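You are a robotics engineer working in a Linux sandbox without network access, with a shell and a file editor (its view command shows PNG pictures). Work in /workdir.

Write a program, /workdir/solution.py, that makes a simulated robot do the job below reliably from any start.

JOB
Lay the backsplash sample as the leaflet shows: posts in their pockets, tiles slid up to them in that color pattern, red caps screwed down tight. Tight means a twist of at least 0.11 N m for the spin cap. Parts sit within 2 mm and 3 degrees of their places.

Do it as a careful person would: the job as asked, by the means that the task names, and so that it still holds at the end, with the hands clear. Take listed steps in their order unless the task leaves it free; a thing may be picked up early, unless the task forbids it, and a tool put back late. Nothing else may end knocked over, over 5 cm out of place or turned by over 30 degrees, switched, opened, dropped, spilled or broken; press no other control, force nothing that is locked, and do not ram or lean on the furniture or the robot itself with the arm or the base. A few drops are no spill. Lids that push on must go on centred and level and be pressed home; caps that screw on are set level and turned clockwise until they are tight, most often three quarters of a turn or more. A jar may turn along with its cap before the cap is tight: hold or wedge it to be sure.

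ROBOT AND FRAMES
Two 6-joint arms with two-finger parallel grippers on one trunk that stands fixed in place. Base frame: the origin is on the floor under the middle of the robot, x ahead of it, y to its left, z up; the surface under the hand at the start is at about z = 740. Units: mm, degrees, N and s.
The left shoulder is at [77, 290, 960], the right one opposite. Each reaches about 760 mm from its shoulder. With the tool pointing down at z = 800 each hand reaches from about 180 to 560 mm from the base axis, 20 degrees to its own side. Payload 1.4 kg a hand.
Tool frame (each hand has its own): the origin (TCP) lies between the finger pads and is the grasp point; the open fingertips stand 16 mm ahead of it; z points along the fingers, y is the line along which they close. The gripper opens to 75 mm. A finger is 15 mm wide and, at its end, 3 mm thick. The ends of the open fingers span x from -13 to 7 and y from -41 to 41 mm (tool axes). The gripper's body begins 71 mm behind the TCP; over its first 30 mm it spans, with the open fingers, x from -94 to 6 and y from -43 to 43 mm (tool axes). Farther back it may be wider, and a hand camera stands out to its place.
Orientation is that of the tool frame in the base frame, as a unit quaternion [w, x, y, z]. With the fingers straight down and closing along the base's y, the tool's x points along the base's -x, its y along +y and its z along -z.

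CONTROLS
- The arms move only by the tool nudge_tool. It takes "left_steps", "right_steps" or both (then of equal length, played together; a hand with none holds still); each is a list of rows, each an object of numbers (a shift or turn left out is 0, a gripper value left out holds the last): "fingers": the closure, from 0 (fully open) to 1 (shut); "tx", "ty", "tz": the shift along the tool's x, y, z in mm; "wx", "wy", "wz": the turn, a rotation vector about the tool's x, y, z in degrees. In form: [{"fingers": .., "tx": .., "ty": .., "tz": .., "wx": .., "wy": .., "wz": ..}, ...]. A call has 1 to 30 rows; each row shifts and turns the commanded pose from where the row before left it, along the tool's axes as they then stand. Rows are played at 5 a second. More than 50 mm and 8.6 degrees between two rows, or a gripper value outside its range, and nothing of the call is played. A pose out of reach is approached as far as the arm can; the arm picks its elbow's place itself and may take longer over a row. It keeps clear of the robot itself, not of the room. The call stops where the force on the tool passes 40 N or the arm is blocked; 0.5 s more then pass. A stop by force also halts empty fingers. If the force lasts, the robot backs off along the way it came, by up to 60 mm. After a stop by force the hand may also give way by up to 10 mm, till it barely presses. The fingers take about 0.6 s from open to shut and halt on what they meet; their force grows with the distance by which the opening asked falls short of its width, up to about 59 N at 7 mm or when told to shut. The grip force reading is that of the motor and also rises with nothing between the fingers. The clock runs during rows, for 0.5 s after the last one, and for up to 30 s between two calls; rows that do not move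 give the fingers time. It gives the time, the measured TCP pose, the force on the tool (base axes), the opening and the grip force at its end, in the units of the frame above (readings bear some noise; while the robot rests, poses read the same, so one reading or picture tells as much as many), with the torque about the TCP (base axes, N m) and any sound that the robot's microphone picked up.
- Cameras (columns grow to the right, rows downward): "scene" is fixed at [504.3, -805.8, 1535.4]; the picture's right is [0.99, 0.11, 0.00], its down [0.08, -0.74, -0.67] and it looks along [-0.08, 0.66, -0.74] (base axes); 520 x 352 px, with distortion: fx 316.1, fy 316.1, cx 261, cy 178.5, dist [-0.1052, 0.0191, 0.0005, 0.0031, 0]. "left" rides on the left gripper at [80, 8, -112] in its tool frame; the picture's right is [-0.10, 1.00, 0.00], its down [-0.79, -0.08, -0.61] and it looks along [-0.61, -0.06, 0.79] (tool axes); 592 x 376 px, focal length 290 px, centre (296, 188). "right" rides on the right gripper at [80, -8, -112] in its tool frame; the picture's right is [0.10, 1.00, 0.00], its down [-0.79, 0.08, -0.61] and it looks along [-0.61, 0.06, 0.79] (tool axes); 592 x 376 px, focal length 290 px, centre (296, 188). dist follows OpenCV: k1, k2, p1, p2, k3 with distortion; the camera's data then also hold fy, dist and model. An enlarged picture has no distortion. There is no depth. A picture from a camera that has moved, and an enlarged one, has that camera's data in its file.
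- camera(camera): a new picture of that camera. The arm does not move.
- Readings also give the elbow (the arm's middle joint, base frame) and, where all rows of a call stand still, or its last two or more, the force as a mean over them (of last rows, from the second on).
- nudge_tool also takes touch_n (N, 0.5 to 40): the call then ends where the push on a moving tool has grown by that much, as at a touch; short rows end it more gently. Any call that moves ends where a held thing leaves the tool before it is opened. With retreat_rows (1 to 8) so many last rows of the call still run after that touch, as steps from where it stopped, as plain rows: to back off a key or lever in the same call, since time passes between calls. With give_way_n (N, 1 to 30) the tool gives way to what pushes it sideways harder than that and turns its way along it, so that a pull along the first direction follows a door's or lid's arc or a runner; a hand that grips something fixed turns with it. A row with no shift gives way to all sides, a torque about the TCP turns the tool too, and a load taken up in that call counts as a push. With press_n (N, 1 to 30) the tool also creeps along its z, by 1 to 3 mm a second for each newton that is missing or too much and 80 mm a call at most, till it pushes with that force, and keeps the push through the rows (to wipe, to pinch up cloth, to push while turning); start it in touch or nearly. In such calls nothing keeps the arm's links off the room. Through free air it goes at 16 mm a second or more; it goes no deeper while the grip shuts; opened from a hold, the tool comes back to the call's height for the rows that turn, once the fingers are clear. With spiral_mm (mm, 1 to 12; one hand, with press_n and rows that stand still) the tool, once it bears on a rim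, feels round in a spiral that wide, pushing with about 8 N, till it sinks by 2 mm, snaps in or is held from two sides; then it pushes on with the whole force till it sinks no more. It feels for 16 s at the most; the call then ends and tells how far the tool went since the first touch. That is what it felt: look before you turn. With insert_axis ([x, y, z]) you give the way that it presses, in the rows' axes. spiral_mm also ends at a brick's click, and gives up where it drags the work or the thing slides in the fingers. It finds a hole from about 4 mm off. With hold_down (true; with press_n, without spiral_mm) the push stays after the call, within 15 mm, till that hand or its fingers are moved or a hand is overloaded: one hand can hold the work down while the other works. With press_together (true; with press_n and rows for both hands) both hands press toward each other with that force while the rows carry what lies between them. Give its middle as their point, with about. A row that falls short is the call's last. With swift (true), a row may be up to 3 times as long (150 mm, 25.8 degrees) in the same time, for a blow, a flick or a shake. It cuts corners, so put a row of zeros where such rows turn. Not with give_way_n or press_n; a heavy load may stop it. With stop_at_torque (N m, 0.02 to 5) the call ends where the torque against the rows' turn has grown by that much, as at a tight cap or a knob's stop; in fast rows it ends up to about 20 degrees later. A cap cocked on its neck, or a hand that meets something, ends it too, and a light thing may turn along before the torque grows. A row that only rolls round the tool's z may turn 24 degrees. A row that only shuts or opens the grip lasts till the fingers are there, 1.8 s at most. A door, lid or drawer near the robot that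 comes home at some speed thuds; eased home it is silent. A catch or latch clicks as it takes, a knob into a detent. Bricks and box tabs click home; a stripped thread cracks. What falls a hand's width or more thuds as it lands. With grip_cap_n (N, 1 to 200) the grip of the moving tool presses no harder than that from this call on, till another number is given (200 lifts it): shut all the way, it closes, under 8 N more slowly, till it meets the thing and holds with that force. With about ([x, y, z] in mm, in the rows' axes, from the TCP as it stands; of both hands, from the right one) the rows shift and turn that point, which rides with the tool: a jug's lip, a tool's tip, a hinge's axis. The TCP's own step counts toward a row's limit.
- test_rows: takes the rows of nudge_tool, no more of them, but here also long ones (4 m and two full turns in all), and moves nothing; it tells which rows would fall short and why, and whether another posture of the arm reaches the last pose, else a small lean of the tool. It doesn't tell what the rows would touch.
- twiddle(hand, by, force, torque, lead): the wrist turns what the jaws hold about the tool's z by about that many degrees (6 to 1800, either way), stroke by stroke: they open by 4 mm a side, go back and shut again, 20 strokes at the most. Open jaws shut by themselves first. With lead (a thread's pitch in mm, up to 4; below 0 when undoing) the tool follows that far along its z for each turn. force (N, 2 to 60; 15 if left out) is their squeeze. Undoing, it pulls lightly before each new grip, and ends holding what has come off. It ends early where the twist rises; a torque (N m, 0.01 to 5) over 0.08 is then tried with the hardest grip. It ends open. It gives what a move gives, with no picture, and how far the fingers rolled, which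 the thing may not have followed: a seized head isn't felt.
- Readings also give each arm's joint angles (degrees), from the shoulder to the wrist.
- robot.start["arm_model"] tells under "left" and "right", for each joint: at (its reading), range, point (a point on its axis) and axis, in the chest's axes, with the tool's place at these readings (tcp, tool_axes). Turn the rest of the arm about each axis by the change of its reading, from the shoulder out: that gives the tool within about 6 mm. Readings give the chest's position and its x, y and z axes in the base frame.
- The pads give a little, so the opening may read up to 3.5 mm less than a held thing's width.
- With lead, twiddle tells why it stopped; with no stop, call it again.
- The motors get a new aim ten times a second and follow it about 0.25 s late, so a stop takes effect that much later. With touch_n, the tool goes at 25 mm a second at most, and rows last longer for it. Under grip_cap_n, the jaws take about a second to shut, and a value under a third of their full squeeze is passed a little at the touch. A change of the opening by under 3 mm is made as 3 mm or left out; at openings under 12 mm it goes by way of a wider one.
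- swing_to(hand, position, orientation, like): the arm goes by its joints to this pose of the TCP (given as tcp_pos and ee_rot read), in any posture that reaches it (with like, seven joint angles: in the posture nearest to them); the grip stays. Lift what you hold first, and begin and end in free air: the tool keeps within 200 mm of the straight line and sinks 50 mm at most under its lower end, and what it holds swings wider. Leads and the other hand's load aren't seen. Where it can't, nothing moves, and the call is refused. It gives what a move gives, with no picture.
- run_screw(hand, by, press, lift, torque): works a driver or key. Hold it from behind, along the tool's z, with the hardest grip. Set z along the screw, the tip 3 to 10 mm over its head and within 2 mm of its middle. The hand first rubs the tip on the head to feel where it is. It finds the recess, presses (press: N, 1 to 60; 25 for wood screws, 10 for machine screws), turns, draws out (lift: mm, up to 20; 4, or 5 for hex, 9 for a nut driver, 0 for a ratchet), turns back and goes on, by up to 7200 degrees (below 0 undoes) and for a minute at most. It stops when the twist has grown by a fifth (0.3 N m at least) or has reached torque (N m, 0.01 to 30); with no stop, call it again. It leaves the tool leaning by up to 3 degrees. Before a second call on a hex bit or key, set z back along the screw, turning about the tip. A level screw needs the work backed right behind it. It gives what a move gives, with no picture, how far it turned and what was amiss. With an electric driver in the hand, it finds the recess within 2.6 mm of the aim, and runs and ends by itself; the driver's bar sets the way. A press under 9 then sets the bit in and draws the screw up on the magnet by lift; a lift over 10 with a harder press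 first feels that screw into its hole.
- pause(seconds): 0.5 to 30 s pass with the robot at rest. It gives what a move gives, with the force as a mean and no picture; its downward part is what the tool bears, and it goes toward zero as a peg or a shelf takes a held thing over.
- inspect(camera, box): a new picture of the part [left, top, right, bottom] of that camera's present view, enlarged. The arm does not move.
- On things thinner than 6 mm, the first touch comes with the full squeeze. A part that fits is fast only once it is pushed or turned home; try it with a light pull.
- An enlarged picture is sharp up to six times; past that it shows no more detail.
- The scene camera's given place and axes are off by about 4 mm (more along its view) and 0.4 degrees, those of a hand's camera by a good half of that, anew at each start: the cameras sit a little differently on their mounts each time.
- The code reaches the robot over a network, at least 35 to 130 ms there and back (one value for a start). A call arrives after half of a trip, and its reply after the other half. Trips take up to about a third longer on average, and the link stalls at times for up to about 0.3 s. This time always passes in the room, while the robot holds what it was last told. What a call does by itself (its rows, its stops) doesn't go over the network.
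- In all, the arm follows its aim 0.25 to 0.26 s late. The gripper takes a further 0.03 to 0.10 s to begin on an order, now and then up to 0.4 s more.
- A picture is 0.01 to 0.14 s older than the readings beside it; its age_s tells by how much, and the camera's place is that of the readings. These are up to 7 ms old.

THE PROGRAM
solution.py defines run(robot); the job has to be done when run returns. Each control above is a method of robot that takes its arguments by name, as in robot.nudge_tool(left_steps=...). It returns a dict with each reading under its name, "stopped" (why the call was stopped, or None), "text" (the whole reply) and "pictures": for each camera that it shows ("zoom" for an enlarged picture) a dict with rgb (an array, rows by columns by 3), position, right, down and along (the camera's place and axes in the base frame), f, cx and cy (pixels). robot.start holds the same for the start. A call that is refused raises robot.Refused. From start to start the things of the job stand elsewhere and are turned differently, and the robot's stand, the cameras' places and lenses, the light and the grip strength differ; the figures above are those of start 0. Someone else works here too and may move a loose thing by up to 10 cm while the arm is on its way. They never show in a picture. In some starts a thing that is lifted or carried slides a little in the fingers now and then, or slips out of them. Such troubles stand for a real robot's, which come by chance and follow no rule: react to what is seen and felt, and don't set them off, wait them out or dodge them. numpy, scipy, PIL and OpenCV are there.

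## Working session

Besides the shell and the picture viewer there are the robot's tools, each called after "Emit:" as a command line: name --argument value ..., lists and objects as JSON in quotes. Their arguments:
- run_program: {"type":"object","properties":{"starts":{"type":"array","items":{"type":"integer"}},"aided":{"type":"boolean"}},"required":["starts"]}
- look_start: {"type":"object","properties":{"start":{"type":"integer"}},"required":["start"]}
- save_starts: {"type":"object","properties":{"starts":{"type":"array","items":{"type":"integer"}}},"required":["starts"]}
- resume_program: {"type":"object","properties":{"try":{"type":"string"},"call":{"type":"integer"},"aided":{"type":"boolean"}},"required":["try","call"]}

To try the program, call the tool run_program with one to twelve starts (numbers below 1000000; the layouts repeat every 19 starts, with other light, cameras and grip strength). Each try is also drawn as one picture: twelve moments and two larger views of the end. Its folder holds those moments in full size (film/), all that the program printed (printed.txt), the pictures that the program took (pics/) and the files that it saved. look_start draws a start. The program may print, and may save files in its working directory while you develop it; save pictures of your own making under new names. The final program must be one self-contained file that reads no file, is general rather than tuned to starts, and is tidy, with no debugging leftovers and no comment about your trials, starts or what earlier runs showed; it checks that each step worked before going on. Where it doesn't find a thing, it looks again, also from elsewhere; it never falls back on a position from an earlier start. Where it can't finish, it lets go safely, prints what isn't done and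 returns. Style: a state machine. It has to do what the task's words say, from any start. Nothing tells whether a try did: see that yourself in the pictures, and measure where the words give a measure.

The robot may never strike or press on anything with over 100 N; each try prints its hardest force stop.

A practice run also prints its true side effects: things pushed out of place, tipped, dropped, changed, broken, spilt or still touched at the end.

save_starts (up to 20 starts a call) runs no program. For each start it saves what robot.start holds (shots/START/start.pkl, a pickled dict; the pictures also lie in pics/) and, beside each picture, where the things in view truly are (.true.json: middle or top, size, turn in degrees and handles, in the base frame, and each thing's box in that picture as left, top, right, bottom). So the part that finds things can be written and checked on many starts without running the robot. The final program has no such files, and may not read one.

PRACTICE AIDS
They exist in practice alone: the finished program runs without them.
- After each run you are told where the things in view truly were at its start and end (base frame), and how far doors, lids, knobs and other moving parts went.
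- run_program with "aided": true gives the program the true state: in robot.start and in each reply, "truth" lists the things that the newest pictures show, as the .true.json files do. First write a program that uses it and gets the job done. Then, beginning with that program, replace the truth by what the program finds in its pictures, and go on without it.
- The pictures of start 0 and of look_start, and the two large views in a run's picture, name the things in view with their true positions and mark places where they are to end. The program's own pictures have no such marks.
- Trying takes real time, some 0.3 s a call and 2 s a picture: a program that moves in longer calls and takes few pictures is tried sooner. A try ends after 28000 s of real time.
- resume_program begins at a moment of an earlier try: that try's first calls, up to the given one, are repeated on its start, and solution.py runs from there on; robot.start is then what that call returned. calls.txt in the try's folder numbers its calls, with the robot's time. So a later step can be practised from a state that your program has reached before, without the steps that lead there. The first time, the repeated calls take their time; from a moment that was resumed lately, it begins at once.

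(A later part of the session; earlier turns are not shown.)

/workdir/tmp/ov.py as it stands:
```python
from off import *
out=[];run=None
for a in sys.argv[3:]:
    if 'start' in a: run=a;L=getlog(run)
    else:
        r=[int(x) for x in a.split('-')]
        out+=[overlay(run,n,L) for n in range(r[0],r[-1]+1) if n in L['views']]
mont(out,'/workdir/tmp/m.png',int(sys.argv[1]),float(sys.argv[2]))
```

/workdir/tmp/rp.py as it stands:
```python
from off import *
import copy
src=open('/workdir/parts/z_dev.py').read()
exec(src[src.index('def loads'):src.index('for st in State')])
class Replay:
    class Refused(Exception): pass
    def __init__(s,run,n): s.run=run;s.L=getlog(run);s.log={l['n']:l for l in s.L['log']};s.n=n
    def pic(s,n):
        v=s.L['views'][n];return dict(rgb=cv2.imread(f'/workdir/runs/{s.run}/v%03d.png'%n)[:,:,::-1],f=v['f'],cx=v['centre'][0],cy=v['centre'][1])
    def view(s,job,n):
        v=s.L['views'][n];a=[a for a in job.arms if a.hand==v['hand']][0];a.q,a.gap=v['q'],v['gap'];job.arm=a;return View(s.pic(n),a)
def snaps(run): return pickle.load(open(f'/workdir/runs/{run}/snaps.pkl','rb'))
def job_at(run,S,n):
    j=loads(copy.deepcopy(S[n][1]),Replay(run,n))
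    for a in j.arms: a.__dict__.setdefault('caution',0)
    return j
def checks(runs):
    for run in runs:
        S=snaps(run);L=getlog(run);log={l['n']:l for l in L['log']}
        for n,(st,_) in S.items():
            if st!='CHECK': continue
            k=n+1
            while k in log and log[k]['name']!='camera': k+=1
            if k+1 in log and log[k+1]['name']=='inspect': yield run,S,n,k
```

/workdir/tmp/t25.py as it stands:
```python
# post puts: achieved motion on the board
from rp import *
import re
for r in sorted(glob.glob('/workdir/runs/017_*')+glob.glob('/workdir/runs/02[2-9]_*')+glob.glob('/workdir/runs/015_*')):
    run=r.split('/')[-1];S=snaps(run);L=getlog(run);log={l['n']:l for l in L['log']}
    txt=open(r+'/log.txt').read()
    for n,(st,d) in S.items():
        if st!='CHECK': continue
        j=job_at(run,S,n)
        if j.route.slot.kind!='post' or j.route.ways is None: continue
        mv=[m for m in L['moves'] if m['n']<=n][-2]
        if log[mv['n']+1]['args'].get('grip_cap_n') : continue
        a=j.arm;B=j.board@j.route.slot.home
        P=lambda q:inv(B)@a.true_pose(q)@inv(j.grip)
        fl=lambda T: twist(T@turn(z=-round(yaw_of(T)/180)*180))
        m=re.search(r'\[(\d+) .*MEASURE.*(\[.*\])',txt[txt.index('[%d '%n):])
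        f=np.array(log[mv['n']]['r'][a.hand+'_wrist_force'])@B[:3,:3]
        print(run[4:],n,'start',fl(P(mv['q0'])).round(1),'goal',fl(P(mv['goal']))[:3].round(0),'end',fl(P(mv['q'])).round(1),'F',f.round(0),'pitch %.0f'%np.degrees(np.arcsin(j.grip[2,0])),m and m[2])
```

Emit:
run_program --starts '[48,47,55,53,39,41,52,45]' --aided true

```text
start 48: the program ran to its end; ended at 736 s after 548 calls; force stops 0; side effects: none; picture: runs/023_start48/film.png
truly, at the start (base frame, mm): tile backer board middle [545.0, -120.0, 749.0], turned 91.0 degrees; green long tile middle [600.0, -473.0, 758.0], turned -98.0 degrees; white long tile middle [653.0, 188.0, 758.0], turned -92.0 degrees; green long tile middle [573.0, 191.0, 758.0], turned -92.0 degrees; white half tile middle [521.0, -462.0, 758.0], turned -98.0 degrees; blue half tile middle [441.0, -452.0, 758.0], turned -98.0 degrees; leveling post middle [442.0, 277.0, 764.0], turned 15.0 degrees; leveling post middle [354.0, -421.0, 764.0], turned 127.0 degrees; spin cap middle [506.0, 271.0, 760.0], turned 156.0 degrees; spin cap middle [457.0, -537.0, 760.0], turned -176.0 degrees; right tile board middle [486.0, -458.0, 747.0], turned -98.0 degrees
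truly, at the end (base frame, mm): tile backer board middle [545.0, -120.0, 749.0], turned 91.0 degrees; green long tile middle [572.0, -119.0, 758.0], turned 91.0 degrees; white long tile middle [518.0, -44.0, 758.0], turned -89.0 degrees; green long tile middle [521.0, -196.0, 758.0], turned 91.0 degrees; white half tile middle [574.0, -234.0, 758.0], turned -89.0 degrees; blue half tile middle [441.0, -452.0, 758.0], turned -98.0 degrees; leveling post middle [544.0, -43.0, 768.0], turned -89.0 degrees; leveling post middle [547.0, -197.0, 768.0], turned -89.0 degrees; spin cap middle [505.0, 271.0, 760.0], turned 156.0 degrees; spin cap middle [457.0, -537.0, 760.0], turned -176.0 degrees; right tile board middle [486.0, -458.0, 747.0], turned -98.0 degrees; left tile board middle [538.0, 193.0, 747.0], turned -92.0 degrees; cold handle middle [594.0, 700.0, 787.0], turned -90.0 degrees
[65] Setback in PUT: the post is not in the hand as it was taken.
[70] Setback in PUT: the post is not in the hand as it was taken.
[75] Setback in PUT: the post is not in the hand as it was taken.
[245] Setback in GRASP: the left hand stays 6 mm from its aim.
[427] Setback in PLAN: there is no way to bring a blue half tile to its place.
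[453] Setback in PLAN: there is no way to bring a blue half tile to its place.
[476] Setback in PLAN: there is no way to bring a blue half tile to its place.
[499] Setback in PLAN: there is no way to bring a blue half tile to its place.
[522] Setback in PLAN: there is no way to bring a blue half tile to its place.
[545] Setback in PLAN: there is no way to bring a blue half tile to its place.
[547] Not done: front right blue half tile, left cap, right cap.
front middle g 0.5 -0.6 z4.0 y0.0; rear right whi 0.1 -0.7 z4.0 y0.0; rear left gree 0.8 -1.1 z4.0 y0.0; front left whi 0.1 -0.6 z4.0 y0.0; front right bl -444.7 136.2 z4.0 y-9.0; right post 0.6 -0.3 z14.0 y0.0; left post -0.6 -0.7 z14.0 y0.0; right cap 315.2 33.2 z6.0 ; left cap -339.0 95.3 z6.0

start 47: the program ran to its end; ended at 1105 s after 745 calls; force stops 0; side effects: none; picture: runs/023_start47/film.png
truly, at the start (base frame, mm): tile backer board middle [540.0, -12.0, 749.0], turned -84.0 degrees; green long tile middle [632.0, -314.0, 758.0], turned -69.0 degrees; white long tile middle [616.0, 318.0, 758.0], turned -85.0 degrees; green long tile middle [536.0, 311.0, 758.0], turned -85.0 degrees; white half tile middle [557.0, -343.0, 758.0], turned -69.0 degrees; blue half tile middle [482.0, -371.0, 758.0], turned -69.0 degrees; leveling post middle [415.0, 397.0, 762.0], turned -172.0 degrees; leveling post middle [523.0, -253.0, 762.0], turned -120.0 degrees; spin cap middle [338.0, 301.0, 758.0], turned 74.0 degrees; spin cap middle [568.0, -420.0, 760.0], turned -146.0 degrees; left tile board middle [501.0, 308.0, 747.0], turned -85.0 degrees; right tile board middle [525.0, -355.0, 747.0], turned -69.0 degrees
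truly, at the end (base frame, mm): tile backer board middle [540.0, -11.0, 749.0], turned -84.0 degrees; green long tile middle [513.0, -14.0, 758.0], turned 96.0 degrees; white long tile middle [574.0, -85.0, 758.0], turned 96.0 degrees; green long tile middle [560.0, 67.0, 758.0], turned -84.0 degrees; white half tile middle [502.0, 100.0, 758.0], turned 95.0 degrees; blue half tile middle [525.0, -128.0, 758.0], turned 96.0 degrees; leveling post middle [532.0, 65.0, 768.0], turned -86.0 degrees; leveling post middle [548.0, -88.0, 768.0], turned -87.0 degrees; spin cap middle [532.0, 65.0, 776.0], turned 56.0 degrees; spin cap middle [548.0, -88.0, 776.0], turned -138.0 degrees; left tile board middle [501.0, 308.0, 747.0], turned -85.0 degrees; right tile board middle [524.0, -355.0, 747.0], turned -69.0 degrees
[56] No post is where it was seen.
[92] No white long tile is where it was seen.
[113] Setback in PUT: a pose is out of the left arm's reach.
[180] Setback in GRASP: a pose is out of the left arm's reach.
[329] Setback in PUT: a pose is out of the right arm's reach.
[348] Setback in PUT: a pose is out of the right arm's reach.
[350] Setback in PUT: the white half tile cannot be put down in this grip.
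[378] Setback in PUT: a pose is out of the right arm's reach.
[403] The front left white half tile does not sit as it should.
[744] The sample is laid and both caps are tight.
front middle g 0.2 -0.8 z4.0 y0.0; rear right whi 0.7 -0.3 z4.0 y0.0; rear left gree 0.9 1.6 z4.0 y0.0; front left whi 0.2 0.2 z4.0 y-1.0; front right bl 0.2 -0.7 z4.0 y0.0; left post -0.0 -0.0 z14.0 y-2.0; right post 1.0 -0.1 z14.0 y-3.0; left cap -0.0 -0.0 z22.0 ; right cap 1.0 -0.1 z22.0

start 55: the program ran to its end; ended at 1061 s after 745 calls; force stops 0; side effects: none; picture: runs/023_start55/film.png
truly, at the start (base frame, mm): tile backer board middle [531.0, -48.0, 749.0], turned -99.0 degrees; green long tile middle [617.0, -400.0, 758.0], turned -99.0 degrees; white long tile middle [610.0, 255.0, 758.0], turned -90.0 degrees; green long tile middle [530.0, 255.0, 758.0], turned -90.0 degrees; white half tile middle [538.0, -387.0, 758.0], turned -99.0 degrees; blue half tile middle [459.0, -374.0, 758.0], turned -99.0 degrees; leveling post middle [456.0, 249.0, 764.0], turned -62.0 degrees; leveling post middle [392.0, -466.0, 761.0], turned -122.0 degrees; spin cap middle [361.0, 353.0, 758.0], turned 77.0 degrees; spin cap middle [432.0, -295.0, 760.0], turned 67.0 degrees; right tile board middle [504.0, -381.0, 747.0], turned -99.0 degrees; left tile board middle [495.0, 255.0, 747.0], turned -90.0 degrees
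truly, at the end (base frame, mm): tile backer board middle [531.0, -48.0, 749.0], turned -99.0 degrees; green long tile middle [505.0, -44.0, 758.0], turned -99.0 degrees; white long tile middle [546.0, -128.0, 758.0], turned -99.0 degrees; green long tile middle [569.0, 23.0, 758.0], turned -99.0 degrees; white half tile middle [523.0, 69.0, 758.0], turned -99.0 degrees; blue half tile middle [488.0, -157.0, 758.0], turned -98.0 degrees; leveling post middle [543.0, 28.0, 768.0], turned -99.0 degrees; leveling post middle [520.0, -124.0, 768.0], turned 79.0 degrees; spin cap middle [543.0, 28.0, 776.0], turned 92.0 degrees; spin cap middle [520.0, -124.0, 776.0], turned -96.0 degrees; right tile board middle [504.0, -381.0, 747.0], turned -99.0 degrees; left tile board middle [495.0, 255.0, 747.0], turned -90.0 degrees
[129] Setback in PUT: the left hand stays 6 mm from its aim.
[141] Setback in PUT: the left hand stays 7 mm from its aim.
[335] Setback in PUT: a pose is out of the left arm's reach.
[508] Setback in SCREW: the fingers closed to 35.7 mm on the cap.
[546] Setback in SCREW: the fingers closed to 35.7 mm on the cap.
[744] The sample is laid and both caps are tight.
front middle g 0.1 0.1 z4.0 y0.0; rear right whi 0.3 0.9 z4.0 y0.0; rear left gree 0.3 0.0 z4.0 y0.0; front left whi 0.3 0.2 z4.0 y0.0; front right bl -0.2 1.0 z4.0 y1.0; left post -0.5 -0.0 z14.0 y0.0; right post 0.4 1.0 z14.0 y-2.0; left cap -0.5 -0.0 z22.0 ; right cap 0.4 1.0 z22.0

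start 53: the program ran to its end; ended at 733 s after 543 calls; force stops 0; side effects: none; picture: runs/023_start53/film.png
truly, at the start (base frame, mm): tile backer board middle [448.0, -131.0, 749.0], turned 8.0 degrees; green long tile middle [572.0, -535.0, 758.0], turned -90.0 degrees; white long tile middle [565.0, 195.0, 758.0], turned -73.0 degrees; green long tile middle [488.0, 172.0, 758.0], turned -73.0 degrees; white half tile middle [492.0, -535.0, 758.0], turned -90.0 degrees; blue half tile middle [412.0, -534.0, 758.0], turned -90.0 degrees; leveling post middle [362.0, 220.0, 764.0], turned 153.0 degrees; leveling post middle [353.0, -432.0, 761.0], turned -2.0 degrees; spin cap middle [443.0, 63.0, 759.0], turned -158.0 degrees; spin cap middle [344.0, -594.0, 760.0], turned -34.0 degrees; right tile board middle [457.0, -535.0, 747.0], turned -90.0 degrees; left tile board middle [455.0, 161.0, 747.0], turned -73.0 degrees; knurled bonnet nut middle [550.0, 733.0, 766.0], turned -90.0 degrees
truly, at the end (base frame, mm): tile backer board middle [448.0, -131.0, 749.0], turned 8.0 degrees; green long tile middle [452.0, -157.0, 758.0], turned 8.0 degrees; white long tile middle [521.0, -95.0, 758.0], turned 8.0 degrees; green long tile middle [369.0, -115.0, 758.0], turned 8.0 degrees; white half tile middle [338.0, -172.0, 758.0], turned 8.0 degrees; blue half tile middle [566.0, -141.0, 758.0], turned 8.0 degrees; leveling post middle [523.0, -121.0, 768.0], turned 8.0 degrees; spin cap middle [431.0, 44.0, 757.0], turned -112.0 degrees; spin cap middle [344.0, -594.0, 760.0], turned -34.0 degrees; right tile board middle [457.0, -535.0, 747.0], turned -90.0 degrees; cold handle middle [544.0, 650.0, 787.0], turned -90.0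 degrees; left tile board middle [454.0, 162.0, 747.0], turned -73.0 degrees; knurled bonnet nut middle [550.0, 733.0, 766.0], turned -90.0 degrees
[224] The front right blue half tile does not sit as it should.
[256] The front right blue half tile does not sit as it should.
[284] The front right blue half tile does not sit as it should.
[427] Setback in PUT: the cap is not in the hand as it was taken.
[432] Setback in PUT: the cap is not in the hand as it was taken.
[437] Setback in PUT: the cap is not in the hand as it was taken.
[448] No cap is where it was seen.
[467] No cap is where it was seen.
[486] No cap is where it was seen.
[540] Not found: cap
[542] Not done: left cap, right cap.
front middle g 0.3 0.1 z4.0 y0.0; rear right whi 0.9 -0.9 z4.0 y0.0; rear left gree 0.4 0.4 z4.0 y0.0; front left whi -0.0 1.1 z4.0 y0.0; front right bl 0.9 0.1 z4.0 y0.0; left post -0.3 0.7 z14.0 y0.0; right post -0.7 -0.5 z14.0 y0.0; right cap -68.9 175.7 z3.0 ; left cap -91.0 -444.0 z6.0

start 39: the program ran to its end; ended at 972 s after 685 calls; force stops 0; side effects: none; picture: runs/023_start39/film.png
truly, at the start (base frame, mm): tile backer board middle [384.0, -97.0, 749.0], turned -98.0 degrees; green long tile middle [533.0, -512.0, 758.0], turned -79.0 degrees; white long tile middle [510.0, 205.0, 758.0], turned -90.0 degrees; green long tile middle [430.0, 205.0, 758.0], turned -90.0 degrees; white half tile middle [455.0, -528.0, 758.0], turned -79.0 degrees; blue half tile middle [376.0, -544.0, 758.0], turned -79.0 degrees; leveling post middle [307.0, 226.0, 764.0], turned -152.0 degrees; leveling post middle [354.0, -457.0, 763.0], turned -149.0 degrees; spin cap middle [238.0, 227.0, 759.0], turned -111.0 degrees; spin cap middle [416.0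, -453.0, 760.0], turned -112.0 degrees; left tile board middle [395.0, 205.0, 747.0], turned -90.0 degrees
truly, at the end (base frame, mm): tile backer board middle [384.0, -96.0, 749.0], turned -98.0 degrees; green long tile middle [356.0, -92.0, 758.0], turned 82.0 degrees; white long tile middle [400.0, -176.0, 758.0], turned -99.0 degrees; green long tile middle [421.0, -24.0, 758.0], turned -98.0 degrees; white half tile middle [373.0, 21.0, 758.0], turned 81.0 degrees; blue half tile middle [341.0, -206.0, 758.0], turned 82.0 degrees; leveling post middle [394.0, -21.0, 768.0], turned 80.0 degrees; leveling post middle [373.0, -172.0, 768.0], turned -100.0 degrees; spin cap middle [394.0, -21.0, 776.0], turned -120.0 degrees; spin cap middle [373.0, -172.0, 776.0], turned -79.0 degrees; right tile board middle [420.0, -535.0, 747.0], turned -79.0 degrees; left tile board middle [395.0, 205.0, 747.0], turned -90.0 degrees; cold handle middle [494.0, 700.0, 787.0], turned -90.0 degrees; knurled bonnet nut middle [500.0, 783.0, 766.0], turned -90.0 degrees
[25] No post is where it was seen.
[684] The sample is laid and both caps are tight.
front middle g -0.1 -1.9 z4.0 y0.0; rear right whi 0.6 0.6 z4.0 y-1.0; rear left gree -0.0 0.2 z4.0 y0.0; front left whi 0.3 -0.8 z4.0 y-1.0; front right bl 0.3 -0.9 z4.0 y0.0; left post 0.7 -0.5 z14.0 y-2.0; right post 0.4 -0.3 z14.0 y-2.0; left cap 0.7 -0.5 z22.0 ; right cap 0.4 -0.3 z22.0

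start 41: the program ran to its end; ended at 982 s after 714 calls; force stops 0; side effects: none; picture: runs/023_start41/film.png
truly, at the start (base frame, mm): tile backer board middle [317.0, -153.0, 749.0], turned 99.0 degrees; green long tile middle [498.0, -499.0, 758.0], turned -96.0 degrees; white long tile middle [457.0, 179.0, 758.0], turned -99.0 degrees; green long tile middle [378.0, 192.0, 758.0], turned -99.0 degrees; white half tile middle [419.0, -491.0, 758.0], turned -96.0 degrees; blue half tile middle [339.0, -482.0, 758.0], turned -96.0 degrees; leveling post middle [407.0, -393.0, 762.0], turned -155.0 degrees; spin cap middle [303.0, 233.0, 760.0], turned 152.0 degrees; spin cap middle [418.0, -582.0, 759.0], turned 149.0 degrees; left tile board middle [344.0, 197.0, 747.0], turned -99.0 degrees; right tile board middle [384.0, -487.0, 747.0], turned -96.0 degrees; teal crew t-shirt middle [672.0, 263.0, 784.0], its own corners (two of the hem, then the upper outer ends) [[578.0, 255.0, 743.0], [682.0, 282.0, 742.0], [591.0, 134.0, 752.0], [603.0, 322.0, 741.0]], the middle of its top edge [782.0, 231.0, 744.0], 12% lying open; tile leaflet middle [695.0, -205.0, 873.0], turned -101.0 degrees
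truly, at the end (base frame, mm): tile backer board middle [317.0, -153.0, 749.0], turned 99.0 degrees; green long tile middle [343.0, -148.0, 758.0], turned 100.0 degrees; white long tile middle [278.0, -81.0, 758.0], turned -81.0 degrees; green long tile middle [302.0, -233.0, 758.0], turned -81.0 degrees; white half tile middle [362.0, -262.0, 758.0], turned -81.0 degrees; blue half tile middle [324.0, -35.0, 758.0], turned 100.0 degrees; leveling post middle [329.0, -228.0, 768.0], turned 97.0 degrees; leveling post middle [304.0, -77.0, 768.0], turned -83.0 degrees; spin cap middle [304.0, -77.0, 776.0], turned -4.0 degrees; spin cap middle [329.0, -228.0, 776.0], turned -37.0 degrees; right tile board middle [384.0, -487.0, 747.0], turned -96.0 degrees; cold handle middle [444.0, 650.0, 787.0], turned -90.0 degrees; left tile board middle [344.0, 197.0, 747.0], turned -99.0 degrees; knurled bonnet nut middle [450.0, 733.0, 766.0], turned -90.0 degrees; bearing ring middle [540.0, 650.0, 760.0], turned -90.0 degrees; diverter board middle [550.0, 685.0, 748.0], turned -90.0 degrees
[81] The left post does not sit as it should.
[713] The sample is laid and both caps are tight.
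front middle g 0.9 -0.1 z4.0 y1.0; rear right whi 0.8 0.9 z4.0 y0.0; rear left gree -0.3 0.9 z4.0 y0.0; front left whi -0.1 -1.0 z4.0 y0.0; front right bl 0.9 1.0 z4.0 y1.0; left post 0.4 -0.1 z14.0 y-2.0; right post 0.7 1.0 z14.0 y-2.0; right cap 0.7 1.0 z22.0 ; left cap 0.4 -0.1 z22.0

start 52: the program ran to its end; ended at 908 s after 608 calls; force stops 0; side effects: none; picture: runs/023_start52/film.png
truly, at the start (base frame, mm): tile backer board middle [374.0, -35.0, 749.0], turned 93.0 degrees; green long tile middle [507.0, -343.0, 758.0], turned -85.0 degrees; white long tile middle [517.0, 295.0, 758.0], turned -120.0 degrees; green long tile middle [447.0, 335.0, 758.0], turned -120.0 degrees; white half tile middle [427.0, -349.0, 758.0], turned -85.0 degrees; blue half tile middle [347.0, -355.0, 758.0], turned -85.0 degrees; leveling post middle [367.0, 338.0, 764.0], turned -16.0 degrees; leveling post middle [232.0, -427.0, 761.0], turned -168.0 degrees; spin cap middle [314.0, 380.0, 760.0], turned -173.0 degrees; spin cap middle [360.0, -436.0, 760.0], turned -36.0 degrees; right tile board middle [392.0, -352.0, 747.0], turned -85.0 degrees; left tile board middle [417.0, 352.0, 747.0], turned -120.0 degrees
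truly, at the end (base frame, mm): tile backer board middle [374.0, -35.0, 749.0], turned 93.0 degrees; green long tile middle [401.0, -34.0, 758.0], turned 93.0 degrees; white long tile middle [343.0, 40.0, 758.0], turned 93.0 degrees; green long tile middle [352.0, -113.0, 758.0], turned 93.0 degrees; white half tile middle [407.0, -148.0, 758.0], turned 93.0 degrees; blue half tile middle [394.0, 81.0, 758.0], turned 94.0 degrees; leveling post middle [369.0, 42.0, 768.0], turned -88.0 degrees; leveling post middle [379.0, -111.0, 768.0], turned -89.0 degrees; spin cap middle [369.0, 42.0, 776.0], turned 146.0 degrees; spin cap middle [379.0, -111.0, 776.0], turned 121.0 degrees; right tile board middle [392.0, -352.0, 747.0], turned -85.0 degrees; left tile board middle [417.0, 352.0, 747.0], turned -120.0 degrees
[77] The right post does not sit as it should.
[224] Setback in PUT: a pose is out of the right arm's reach.
[348] The front middle green long tile does not sit as it should.
[607] The sample is laid and both caps are tight.
front middle g -0.4 -0.6 z4.0 y0.0; rear right whi 0.1 0.6 z4.0 y0.0; rear left gree -0.3 -0.3 z4.0 y0.0; front left whi 0.0 -0.6 z4.0 y0.0; front right bl 0.2 0.4 z4.0 y1.0; right post 0.8 1.0 z14.0 y-1.0; left post 0.2 -1.0 z14.0 y-2.0; right cap 0.8 1.0 z22.0 ; left cap 0.2 -1.0 z22.0

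start 45: the program ran to its end; ended at 1007 s after 670 calls; force stops 0; side effects: none; picture: runs/023_start45/film.png
truly, at the start (base frame, mm): tile backer board middle [500.0, -162.0, 749.0], turned -101.0 degrees; green long tile middle [573.0, -498.0, 758.0], turned -89.0 degrees; white long tile middle [555.0, 151.0, 758.0], turned -97.0 degrees; green long tile middle [475.0, 161.0, 758.0], turned -97.0 degrees; white half tile middle [493.0, -499.0, 758.0], turned -89.0 degrees; blue half tile middle [413.0, -500.0, 758.0], turned -89.0 degrees; leveling post middle [329.0, 251.0, 764.0], turned -177.0 degrees; leveling post middle [283.0, -566.0, 758.0], turned 83.0 degrees; spin cap middle [414.0, 215.0, 760.0], turned 6.0 degrees; spin cap middle [324.0, -418.0, 760.0], turned 39.0 degrees; cold handle middle [544.0, 650.0, 787.0], turned -90.0 degrees; right tile board middle [458.0, -499.0, 747.0], turned -89.0 degrees; left tile board middle [441.0, 166.0, 747.0], turned -97.0 degrees; knurled bonnet nut middle [550.0, 733.0, 766.0], turned -90.0 degrees; tile leaflet middle [761.0, -124.0, 873.0], turned -88.0 degrees
truly, at the end (base frame, mm): tile backer board middle [501.0, -162.0, 749.0], turned -101.0 degrees; green long tile middle [474.0, -157.0, 758.0], turned -101.0 degrees; white long tile middle [512.0, -243.0, 758.0], turned -101.0 degrees; green long tile middle [542.0, -92.0, 758.0], turned -102.0 degrees; white half tile middle [497.0, -44.0, 758.0], turned 79.0 degrees; blue half tile middle [452.0, -269.0, 758.0], turned 79.0 degrees; leveling post middle [486.0, -237.0, 768.0], turned -104.0 degrees; leveling post middle [515.0, -88.0, 768.0], turned -101.0 degrees; spin cap middle [486.0, -237.0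, 776.0], turned 4.0 degrees; spin cap middle [515.0, -88.0, 776.0], turned -102.0 degrees; right tile board middle [458.0, -499.0, 747.0], turned -89.0 degrees; cold handle middle [544.0, 650.0, 787.0], turned -90.0 degrees; left tile board middle [441.0, 166.0, 747.0], turned -97.0 degrees; knurled bonnet nut middle [550.0, 733.0, 766.0], turned -90.0 degrees
[206] Setback in PUT: the left arm was stopped: stopped in row 5 (left hand): the held thing left the tool; the commanded pose is now the measured one.
[207] The white long tile has left the hand.
[244] Setback in PUT: the right arm was stopped: stopped in row 5 (right hand): the held thing left the tool; the commanded pose is now the measured one.
[245] The white long tile has left the hand.
[669] The sample is laid and both caps are tight.
front middle g 0.2 -1.1 z4.0 y0.0; rear right whi 1.0 -0.1 z4.0 y0.0; rear left gree -0.1 0.5 z4.0 y-1.0; front left whi -0.5 -0.0 z4.0 y0.0; front right bl -0.2 -1.3 z4.0 y0.0; right post 0.1 -0.4 z14.0 y-3.0; left post 1.1 -0.4 z14.0 y0.0; right cap 0.1 -0.4 z22.0 ; left cap 1.1 -0.4 z22.0
```

```bash
cd /workdir/tmp; sed -n '/^\[5[0-9] /,/^\[9[5-9] /p' ../runs/023_start48/log.txt | cut -c1-200 | head -30; grep -n "^\[4[12345][0-9] " ../runs/023_start53/log.txt | cut -c1-200; python3 ov.py 3 1 023_start48 57-65 023_start53 418-428 448
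```

```text
[54 80s] GRASP left
[57 83s]  track post [-0.8 -0.5  2.4 -0.4 -0.3 -0.6] s1.00 l126
[62 90s] PUT left
[65 96s]  track post None s0.63 l72 s0.65 l72
[65 96s] >> Setback in PUT: the post is not in the hand as it was taken.
[65 96s] RECOVER left
[67 99s] PUT left
[70 102s]  track post None s0.65 l75 s0.64 l72
[70 102s] >> Setback in PUT: the post is not in the hand as it was taken.
[70 102s] RECOVER left
[72 105s] PUT left
[75 107s]  track post None s0.63 l72 s0.62 l70
[75 107s] >> Setback in PUT: the post is not in the hand as it was taken.
[75 107s] RECOVER left
[77 110s] PUT_BACK left
[83 122s] route right post from [432.1 270.3 747.3] cost 2.59 left grip [-1.4 -2.4 29.7] pitch -25 
[83 122s] APPROACH left
[86 125s] GRASP left
[88 127s]  track post [-1.3 -2.1  0.5 -0.5 -0.2 -0.7] s1.00 l124
[91 132s] PUT left
[94 139s]  track post [ 2.6 -1.3  0.9  1.2  1.1  0.5] s0.68 l76
[95 139s]  board [-0.   0.2  0.   0.   0.1  0. ] s0.96 l808
188:[410 539s] CHECK right
189:[413 542s]  board [-0.2  0.4  0.7  0.3  0.1  0.2] s1.00 l152
190:[414 542s]  track green l [ 0.5  0.3  1.3  0.4 -0.7  0. ] s0.96 l285 s0.96 l285 s0.20 l63 s0.23 l72
191:[414 542s]  MEASURE front middle green long tile [ 0.5  0.3  1.3  0.4 -0.7  0. ]
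192:[414 542s] >> The front middle green long tile is in place.
193:[414 542s] route right cap from [451.6  61.9 739.5] cost 1.54 right grip [-1.4  0.  25.5] pitch -18 
194:[414 542s] APPROACH right
195:[417 546s] GRASP right
196:[419 548s]  track cap [ -0.1   0.8   0.5  12.3 -12.6   2.6] s0.95 l158
197:[424 555s] PUT right
198:[427 560s]  track cap None s0.25 l39 s0.24 l32
199:[427 560s] >> Setback in PUT: the cap is not in the hand as it was taken.
200:[427 560s] RECOVER right
201:[429 562s] PUT right
202:[432 565s]  track cap None s0.25 l38 s0.17 l24
203:[432 565s] >> Setback in PUT: the cap is not in the hand as it was taken.
204:[432 565s] RECOVER right
205:[434 568s] PUT right
206:[437 570s]  track cap None s0.19 l28 s0.21 l28
207:[437 570s] >> Setback in PUT: the cap is not in the hand as it was taken.
208:[437 570s] RECOVER right
209:[439 573s] PUT_BACK right
210:[445 582s] route left cap from [444.   66.8 749.6] cost 0.69 right grip [-1.5  0.  26. ] pitch 0 
211:[445 582s] APPROACH right
212:[448 587s] >> No cap is where it was seen.
213:[448 587s] SURVEY right
```

View /workdir/tmp/m.png

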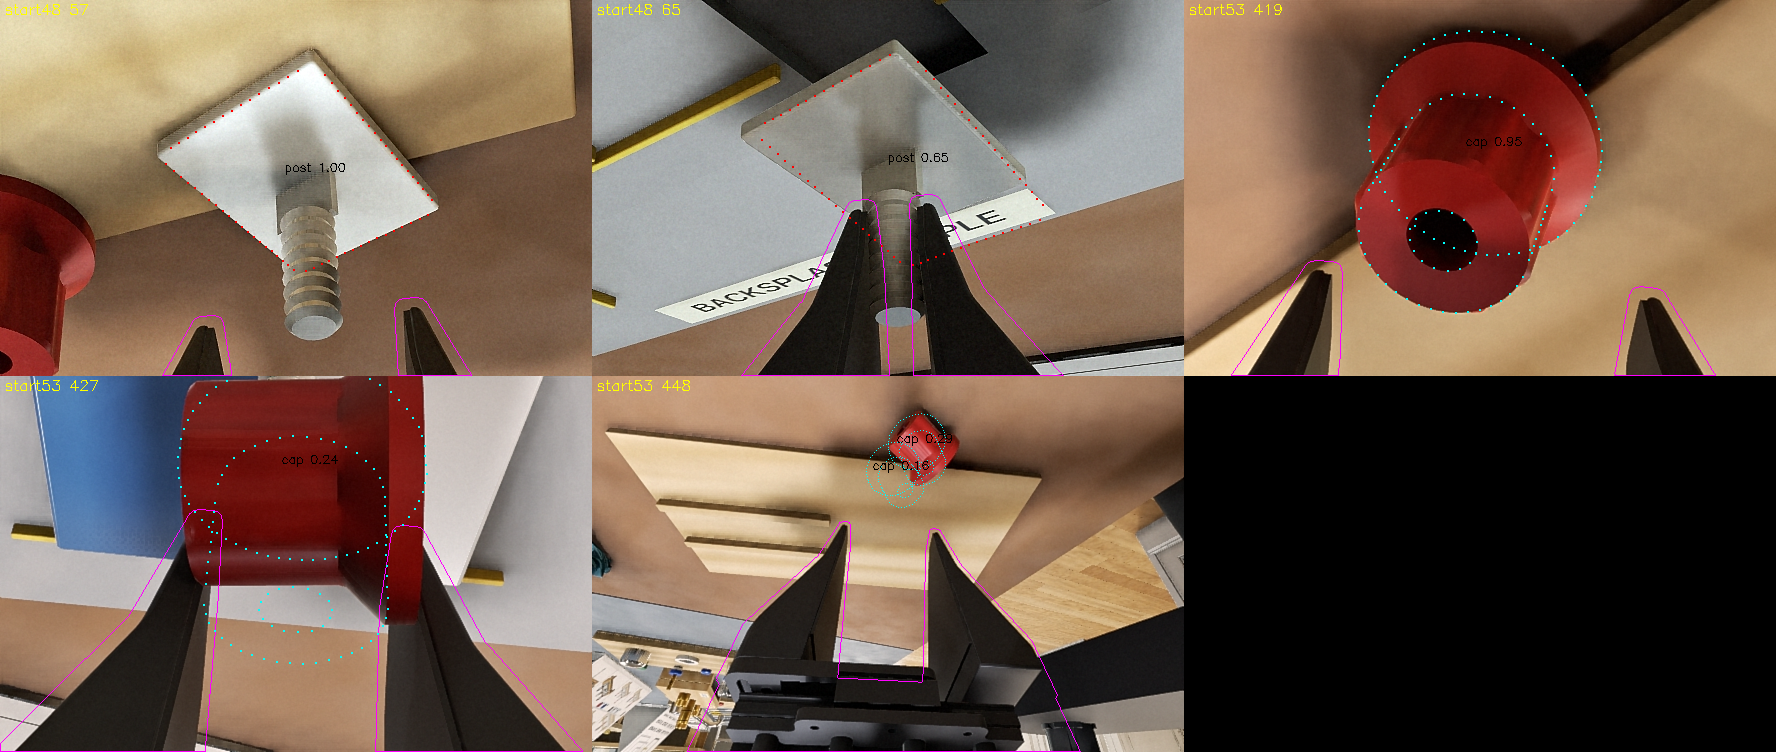

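```bash
cd /workdir/tmp; cat f6.py; python3 f6.py 023_start53 417 425; python3 t21.py; grep -h "MEASURE.*tile" ../runs/023_start53/log.txt | cut -c1-120; python3 t25.py | tail -20
```

```text
from off import *
np.set_printoptions(precision=1,suppress=True,linewidth=220)
run=sys.argv[1];L=getlog(run);a,b=map(int,sys.argv[2:4])
for m in L['moves']:
    if a<=m['n']<=b:
        r=[l for l in L['log'] if l['n']==m['n']][0];h=m['hand']
        T=forward(h,m['q']);print(m['n'],int(m['learn']),'rows',len(r['args'][h+'_steps']),'tcp',T[:3,3],'q',m['q'][1:4],'dq',(m['q']-m['q0'])[:4],'cmd-q',(m['cmd']-m['q'])[:4],'miss',m['miss'][:3],'F',r['r'][h+'_wrist_force'])
418 1 rows 4 tcp [438.9  64.7 797.4] q [61.2 53.2 49.4] dq [ 0.9  1.6  6.4 -7.4] cmd-q [ 0.1  1.   0.2 -0.2] miss [ 1.5 -0.2 -0.3] F [-0.5, -0.2, 1.3]
420 1 rows 8 tcp [446.4  57.2 776.4] q [54.7 74.4 26.2] dq [ -6.5  -6.6  21.2 -23.3] cmd-q [ 0.1 -0.  -0.2  0.5] miss [-4.9  2.6 -4.3] F [3.3, 1.1, -0.9]
421 1 rows 2 tcp [442.2  58.2 772.8] q [55.4 73.7 27.1] dq [ 0.1  0.7 -0.6  0.9] cmd-q [ 0.5  1.1 -0.6  0.2] miss [-0.7  1.6 -0.6] F [-3.3, -2.0, 1.6]
422 1 rows 2 tcp [442.1  59.5 769.6] q [56.  73.3 26.9] dq [ 0.2  0.6 -0.4 -0.1] cmd-q [ 0.4  0.5 -0.2 -0.2] miss [-0.6  0.3  2.6] F [-3.2, -2.8, -0.1]
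423 1 rows 2 tcp [440.7  61.  770.3] q [55.9 73.4 27. ] dq [ 0.2 -0.1  0.   0. ] cmd-q [ 0.2 -1.2  0.7 -0. ] miss [ 0.8 -1.2  1.9] F [3.1, 1.6, -1.0]
323
not in lane 022_start24 220 ('white long tile', 76.4, 1) [-2.25 22.9   6.  ] [-3.  22.1  2.1  0.1  1.1 -0.1]
not in lane 022_start26 227 ('green long tile', -76.4, 1) [ 0.76 22.06  7.  ] [-0.6 22.   1.1 -6.5  0.5  0.5]
not in lane 022_start26 239 ('green long tile', -76.4, 1) [-0.55 -2.65  6.  ] [-0.5 -3.2  1.5 -4.2 -0.3 -2. ]
not in lane 022_start26 410 ('white half tile', -114.60000000000001, -1) [  1.   -18.09   6.  ] [  0.7 -18.    2.4   2.   -3.1  -0.6]
not in lane 022_start26 434 ('white half tile', -114.60000000000001, -1) [  1.   -18.09   6.  ] [  0.1 -17.6   2.1   2.3  -3.4  -0.7]
not in lane 022_start26 447 ('white half tile', -114.60000000000001, -1) [-0.66  0.94  5.  ] [-1.   0.6  0.4  1.2 -1.9 -0.3]
not in lane 023_start47 403 ('white half tile', -114.60000000000001, -1) [  1.13 -19.99   6.  ] [  2.5 -18.4   0.9   0.5  -3.3  -0.5]
not in lane 023_start52 334 ('green long tile', 0.0, -1) [-14.76 -25.9    8.  ] [ -0.8 -26.5   0.4  -1.3   3.3   0.3]
not in lane 023_start52 348 ('green long tile', 0.0, -1) [-14.5   -1.88   8.  ] [-8.8 -0.8  5.9  1.6  3.   1.3]
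not in lane 023_start53 224 ('blue half tile', 114.60000000000001, -1) [ -7.43 -23.     6.  ] [ -8.3 -26.2   4.6  -1.2   1.9  -1.4]
not in lane 023_start53 256 ('blue half tile', 114.60000000000001, -1) [ -8.28 -21.87   6.  ] [ -8.  -24.6   4.6  -1.2   1.7  -1.4]
not in lane 023_start53 284 ('blue half tile', 114.60000000000001, -1) [ -8.42 -22.86   6.  ] [ -8.7 -26.2   4.9  -1.4   1.8  -1.7]
('blue half tile', np.False_) 8 rms [0.43 1.32 1.57] mean [-0.19  0.31 -1.48] max [0.9  2.07 2.  ]
('blue half tile', np.True_) 33 rms [0.77 1.02 1.29] mean [-0.18  0.62 -0.79] max [2.2  1.93 4.2 ]
('green long tile', np.False_) 18 rms [0.46 0.72 0.69] mean [ 0.02  0.14 -0.64] max [0.9  1.64 1.3 ]
('green long tile', np.True_) 89 rms [1.33 2.32 1.88] mean [0.64 0.7  1.23] max [ 4.9  20.03  6.7 ]
('white half tile', np.False_) 9 rms [0.24 1.02 1.5 ] mean [ 0.17  0.5  -1.44] max [0.4  1.82 2.3 ]
('white half tile', np.True_) 19 rms [0.69 0.61 0.74] mean [-0.04  0.1  -0.56] max [2.1  1.28 1.9 ]
('white long tile', np.False_) 10 rms [0.44 1.02 0.7 ] mean [-0.18 -0.16 -0.36] max [0.7 2.2 1.4]
('white long tile', np.True_) 45 rms [1.36 0.58 0.86] mean [-0.79 -0.01 -0.65] max [2.4  2.32 2.1 ]
[135 182s]  MEASURE rear left green long tile [-0.  21.  -1.3 -0.8 -0.4 -0. ]
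[148 198s]  MEASURE rear left green long tile [ 0.5 -0.2 -0.6 -0.1  0.1  0.1]
[178 239s]  MEASURE rear right white long tile [ 0.7 22.2  1.1 -5.7 -1.2  2.1]
[192 256s]  MEASURE rear right white long tile [-0.5 -0.5 -0.1  0.  -0.1  0.2]
[224 299s]  MEASURE front right blue half tile [ -8.3 -26.2   4.6  -1.2   1.9  -1.4]
[256 336s]  MEASURE front right blue half tile [ -8.  -24.6   4.6  -1.2   1.7  -1.4]
[284 371s]  MEASURE front right blue half tile [ -8.7 -26.2   4.9  -1.4   1.8  -1.7]
[312 404s]  MEASURE front right blue half tile [  0.5 -21.9  -1.5   0.4   0.4   0.4]
[326 420s]  MEASURE front right blue half tile [ 2.2  1.  -1.4 -0.1  1.  -0.9]
[349 454s]  MEASURE front left white half tile [ -0.  -21.6  -2.    1.3  -0.3   0.8]
[362 470s]  MEASURE front left white half tile [-0.4  0.3 -0.3  0.1  1.2  0.2]
[401 525s]  MEASURE front middle green long tile [ -0.5 -22.2  -0.5  -0.5  -0.3  -0.4]
[414 542s]  MEASURE front middle green long tile [ 0.5  0.3  1.3  0.4 -0.7  0. ]
start32 132 start [ 2.7  1.1 11.8  4.9 -4.8 -0.3] goal [-9. -9. -5.] end [-1.8 -0.7  1.5  1.5 -1.9 -0.1] F [ 2. -1.  2.] pitch 0 [-1.  -0.4 -0.  -0.3 -1.3  0. ]
start33 42 start [ 2.1  2.3 11.5  5.5 -5.2  0.2] goal [-9. -9. -5.] end [-1.7 -1.3  2.2  1.7 -1.3  0.3] F [1. 0. 3.] pitch -1 [-1.  -0.8 -0.3  0.3 -0.6 -0. ]
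start39 57 start [ 0.9  2.7 11.   5.1 -4.9 -0. ] goal [-10.  -9.  -5.] end [-2.1 -1.9  1.5  1.3 -1.7 -0.3] F [-3. -3.  1.] pitch -0 [-0.4 -0.9 -0.6 -0.9  1.8 -0.5]
start39 85 start [ 1.5  1.4 10.7  4.4 -4.5  0.2] goal [-9. -9. -5.] end [-0.8 -1.5  0.9  1.6 -1.8  0. ] F [ 3. -1.  3.] pitch 1 [-0.7 -0.3 -0.  -0.1 -1.7 -0. ]
start41 77 start [ 1.3  1.7 11.4  5.  -4.8  0.3] goal [-10.  -9.  -4.] end [-3.2 -1.   3.   1.7 -1.4 -0.2] F [2. 0. 7.] pitch 0 [ 0.9 -0.3  2.5 -0.6 -5.2  2.1]
start41 105 start [ 2.9  2.  11.1  5.2 -5.6 -0. ] goal [-8. -9. -4.] end [-3.2 -0.9  2.7  1.7 -1.4 -0.3] F [2. 0. 6.] pitch 6 [-0.2 -0.4  0.1  0.4  0.4 -0.4]
start41 129 start [ 1.5  2.2 11.3  5.5 -5.2  0.1] goal [-9. -9. -3.] end [-2.6 -2.1  2.3  1.8 -1.6 -0.2] F [2. 1. 6.] pitch 1 [-0.3 -0.7 -0.5  0.2  0.3  0.2]
start45 54 start [-0.6  2.4  9.6  4.6  4.9  0. ] goal [  8. -10.  -4.] end [ 1.3 -2.2  1.2  1.4  1.9  0. ] F [ 5. -3.  1.] pitch 2 [ 0.5 -0.6  0.  -0.  -0.2  0.1]
start45 111 start [ 1.6  0.7  9.1  5.1 -5.5 -0.5] goal [-9. -9. -5.] end [-2.1 -2.1  0.6  1.6 -0.9 -0.4] F [ 2. -3.  1.] pitch -0 [-0.6  0.3 -0.5 -1.1  0.6 -0.1]
start47 47 start [ 2.7  2.3 11.7  4.9 -5.4  0.1] goal [-9. -9. -5.] end [-1.2 -2.1  0.7  1.4 -2.1 -0.1] F [-3. -4.  1.] pitch -1 [-1.2  0.1 -0.6  0.1 -0.2 -0.1]
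start47 83 start [-3.1  1.7  9.3  4.7  5.1  0.1] goal [10. -8. -4.] end [ 2.5 -0.5  1.9  1.4  1.7  0.5] F [-1.  3.  1.] pitch -0 [-0.3  0.1 -1.2 -0.5  0.4  0.3]
start48 45 start [ 1.7 -2.9 11.8 -5.3 -4.9 -0.1] goal [-10.   9.  -5.] end [-2.5  1.8  0.9 -1.4 -1.2  0.1] F [-0.  4.  2.] pitch 0 [-0.6  0.3 -0.   0.2  0.4  0.1]
start48 112 start [-2.4 -1.8 12.  -5.   5.  -0. ] goal [ 8.  9. -4.] end [ 1.4  3.3  1.3 -1.6  1.3  0. ] F [3. 4. 0.] pitch -26 [ 0.4 -0.3 -0.   0.1  0.1 -0.1]
start52 47 start [ 1.   1.8 11.   4.7 -4.9 -0.1] goal [-9. -9. -4.] end [-3.1 -2.   0.8  1.7 -1.1 -0.1] F [3. 0. 5.] pitch 4 [-0.4 -0.8 -0.6  0.6  0.6  0.1]
start52 73 start [ 0.8  1.7 10.4  5.1 -4.9 -0.1] goal [-9. -9. -4.] end [ 0.  -0.6  4.3  2.1 -1.8 -0. ] F [0. 1. 4.] pitch 0 [-0.4  1.2  2.5  4.8 -0.2  0.2]
start52 97 start [ 1.9  1.1 10.4  5.  -5.   0.3] goal [ -8. -10.  -4.] end [-0.1 -2.   1.8  1.8 -1.7  0.3] F [-1. -1.  2.] pitch 0 [-0.9 -0.8 -0.4  0.4 -0.7  0. ]
start53 46 start [ 1.3  1.8 11.2  4.9 -5.3 -0. ] goal [-9. -9. -4.] end [-2.2 -1.6  1.8  1.8 -1.3  0.2] F [-3.  0.  1.] pitch 2 [-0.5 -0.9 -0.2  0.1 -0.3  0.1]
start53 73 start [ 1.2 -1.3 10.3 -5.4 -5.1  0.1] goal [-9.  9. -4.] end [-0.2  2.6  1.7 -1.6 -1.7  0.2] F [-2.  4.  0.] pitch -18 [-0.4  0.6  0.3  0.2 -0.1  0.2]
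start55 43 start [-3.1  1.9 12.1  5.   5.2  0.1] goal [ 9. -8. -5.] end [ 2.  -1.4  1.6  1.2  1.9  0.4] F [ 1. -3.  1.] pitch -0 [ 0.2 -0.6 -0.6 -0.7 -1.7  0.6]
start55 78 start [ 0.6  1.6 10.4  4.8 -5.1  0. ] goal [-10.  -9.  -4.] end [-2.1 -2.6  1.3  1.3 -1.9 -0.2] F [-2. -5.  1.] pitch -18 [ 0.   0.6 -1.2  0.4 -0.1 -0.4]
```

```bash
cd /workdir/tmp; grep -B7 "Setback\|No [a-z ]* is where" ../runs/023_start47/log.txt | cut -c1-150 | head -90
```

```text
[47 67s] CHECK left
[50 70s]  board [ 0.2 -0.1  0.1 -0.5 -0.3 -0. ] s1.00 l648
[51 70s]  track post [-1.2  0.1 -0.6  0.1 -0.2 -0.1] s1.00 l128
[51 70s]  MEASURE left post [-1.2  0.1 -0.6  0.1 -0.2 -0.1]
[51 70s] >> The left post is in place.
[51 70s] route right post from [ 517.  -251.6  750.2] cost 1.00 right grip [-2.6 -1.5 31. ] pitch 0 
[51 70s] APPROACH left
[56 83s] >> No post is where it was seen.
--
[83 122s] CHECK right
[86 126s]  board [ 1.2  0.3 -0.3 -0.1  0.1 -0.1] s0.99 l696
[87 126s]  track post [-0.3  0.1 -1.2 -0.5  0.4  0.3] s0.98 l123
[87 126s]  MEASURE right post [-0.3  0.1 -1.2 -0.5  0.4  0.3]
[87 126s] >> The right post is in place.
[87 126s] route rear right white long tile from [418.5 220.3 750.8] cost 14.05 left grip [-10.8   0.   17.7] pitch 0 ASIDE
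[87 126s] APPROACH right
[92 137s] >> No white long tile is where it was seen.
--
[101 152s] route rear left green long tile from [524.3 315.5 752.1] cost 3.94 left grip [44.   0.  17.4] pitch 17 
[101 152s] APPROACH left
[104 156s] GRASP left
[106 158s]  track green l [-0.  -0.2 -1.9  0.  -1.  -0.1] s1.00 l267
[109 163s] PUT left
[112 168s]  track green l [-0.7 -0.6  1.4 -9.4 -0.2 -0.4] s0.80 l141
[113 168s]  board [-0.3 -0.1 -0.9  0.1  0.  -0. ] s1.00 l284
[113 168s] >> Setback in PUT: a pose is out of the left arm's reach.
--
[160 220s] APPROACH left
[163 226s] DRAW_NEARER left
[163 226s]  shove left 0.00 tilt 16.00
[166 231s]  track white l [-1.5 -0.7 -1.   0.  -0.4 -0.3] s1.00 l249
[176 244s] route rear right white long tile from [558.8 319.7 752.4] cost 14.26 left grip [-10.8   0.   17.7] pitch 0 ASIDE
[176 244s] APPROACH left
[180 253s] GRASP left
[180 253s] >> Setback in GRASP: a pose is out of the left arm's reach.
--
[314 438s] route front left white half tile from [ 552.6 -338.3  757.6] cost 5.94 right grip [-15.1   0.   18.8] pitch -18 
[314 438s] APPROACH right
[318 449s] GRASP right
[320 451s]  track white h [ 0.2 -0.1 -1.1 -0.3 -0.4 -0. ] s1.00 l231
[324 456s] PUT right
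[328 467s]  track white h [-3.3  0.3  5.3 -2.7 -6.6 -2.6] s0.76 l111
[329 467s]  board [-1.  -1.2 -1.  -0.2  0.1  0.1] s1.00 l192
[329 467s] >> Setback in PUT: a pose is out of the right arm's reach.
--
[331 470s] PUT right
[334 473s]  track white h [-0.2  0.3 -0.7  0.4  1.3  0.4] s0.71 l102
[335 473s]  board [-0.6 -0.7  0.  -0.2  0.2  0. ] s0.98 l176
[339 476s]  track white h [ 0.3 -0.5  1.1 -0.9 -1.8 -0.7] s0.69 l102
[340 476s]  board [ 1.5  0.3 -0.1 -0.2  0.3 -0.2] s1.00 l172
[347 482s]  track white h [-0.1 -1.3  3.3 -2.9 -3.9 -1.9] s0.66 l99
[348 482s]  board [ 1.   0.4  0.2 -0.3  0.2 -0.2] s0.98 l168
[348 482s] >> Setback in PUT: a pose is out of the right arm's reach.
[348 482s] RECOVER right
[350 486s] PUT right
[350 486s] >> Setback in PUT: the white half tile cannot be put down in this grip.
--
[362 509s] GRASP right
[364 510s]  track white h [ 1.  -0.1 -0.8  0.1 -0.5 -0. ] s1.00 l231
[367 516s] PUT right
[371 526s]  track white h [-2.  -1.3  3.7 -1.2 -4.4 -1.7] s0.75 l108
[372 526s]  board [-0.7 -1.1 -1.   0.   0.1  0.1] s1.00 l212
[377 530s]  track white h [-0.1 -0.4  1.1 -1.1 -1.2 -0.7] s0.66 l93
[378 530s]  board [-1.3 -0.5  0.1 -0.3  0.2  0. ] s0.98 l160
[378 530s] >> Setback in PUT: a pose is out of the right arm's reach.
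```

```bash
cd /workdir/tmp; sed -n '/^\[19[2-9] /,/^\[22[4-9] /p' ../runs/023_start53/log.txt | cut -c1-150; sed -n '/^\[30[0-9] /,/^\[34[8-9] /p' ../runs/023_start52/log.txt | cut -c1-150; python3 ov.py 3 1 023_start47 112 328 347 023_start53 200-224 023_start52 318-334
```

```text
[192 256s]  track white l [-0.5 -0.5 -0.1  0.  -0.1  0.2] s1.00 l339 s1.00 l339 s0.87 l300 s0.21 l69
[192 256s]  MEASURE rear right white long tile [-0.5 -0.5 -0.1  0.  -0.1  0.2]
[192 256s] >> The rear right white long tile is in place.
[192 256s] route front right blue half tile from [ 420.8 -536.1  748.2] cost 1.20 right grip [-0.1  0.  18.8] pitch -18 
[192 256s] APPROACH left
[197 268s] GRASP right
[200 271s]  track blue ha [2.2 0.2 0.7 0.4 1.8 0.1] s1.00 l228
[203 275s] PUT right
[206 282s]  track blue ha [ 3.8  2.1  0.1  0.4 -4.2 -0.2] s0.96 l162
[207 282s]  board [-2.7  0.9  0.4  0.3  0.4  0. ] s0.82 l144
[211 285s]  track blue ha [-0.   0.   0.1 -0.3 -0.1  0. ] s0.98 l165
[212 285s]  board [-1.4 -0.5  1.   0.2  0.1 -0.2] s0.88 l144
[215 287s]  track blue ha [-0.   0.  -0.  -0.1  0.1 -0. ] s0.98 l165
[216 287s]  board [-1.6 -0.4  1.3  0.3  0.2 -0.1] s0.81 l136
[220 294s] CHECK right
[223 299s]  board [-0.  -1.2 -0.1  0.   0.4 -0.2] s0.99 l328
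[224 299s]  track blue ha [-8.3 -4.2  4.6 -1.2  1.9 -1.4] s0.99 l201 s0.63 l120 s0.62 l120 s0.99 l201
[302 417s] GRASP right
[304 419s]  track green l [ 0.4 -0.3 -1.2  0.2  0.4 -0. ] s0.89 l345
[307 424s] PUT right
[311 435s]  track green l [-0.1 -0.7  1.6 -0.5  1.6  0.7] s0.75 l234
[312 435s]  board [-1.2  0.5 -0.8  0.4 -0.1  0. ] s0.98 l176
[317 440s]  track green l [ 0.1 -0.8 -0.5 -0.8  0.1 -0.7] s0.73 l225
[318 440s]  board [-0.7 -0.8 -1.   0.3 -0.  -0.3] s0.92 l136
[321 442s]  track green l [-0.1  0.   0.2  0.   0.1  0. ] s0.73 l228
[322 442s]  board [-0.3 -0.7 -0.2 -0.  -0.1 -0.2] s0.82 l124
[326 450s] CHECK right
[329 454s]  board [ 1.6  0.7 -0.7  0.1 -0.2 -0.2] s0.83 l248
[330 454s]  track green l None s0.73 l273 s0.46 l141 s0.12 l42 s0.73 l273 s0.74 l276 s0.46 l141 s0.12 l39 s0.74 l276
[333 458s]  board [ 2.   1.2 -0.7  0.1 -0.2  0.1] s1.00 l284
[334 458s]  track green l [-0.8 -4.5  0.4 -1.3  3.3  0.3] s0.78 l306 s0.36 l99 s0.12 l39 s0.78 l306
[334 458s]  MEASURE front middle green long tile [ -0.8 -26.5   0.4  -1.3   3.3   0.3]
[334 458s] SLIDE right
[334 458s]  shove right 0.00 tilt 0.00
[337 463s]  board [-0.   0.4 -0.1 -0.  -0.2 -0. ] s1.00 l124
[344 472s] CHECK right
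[347 475s]  board [ 0.2 -0.7  0.6  0.  -0.1 -0.3] s0.92 l140
[348 475s]  track green l [-8.8 -0.8  5.9  1.6  3.   1.3] s0.80 l243 s0.80 l243 s0.10 l33 s0.15 l45
```

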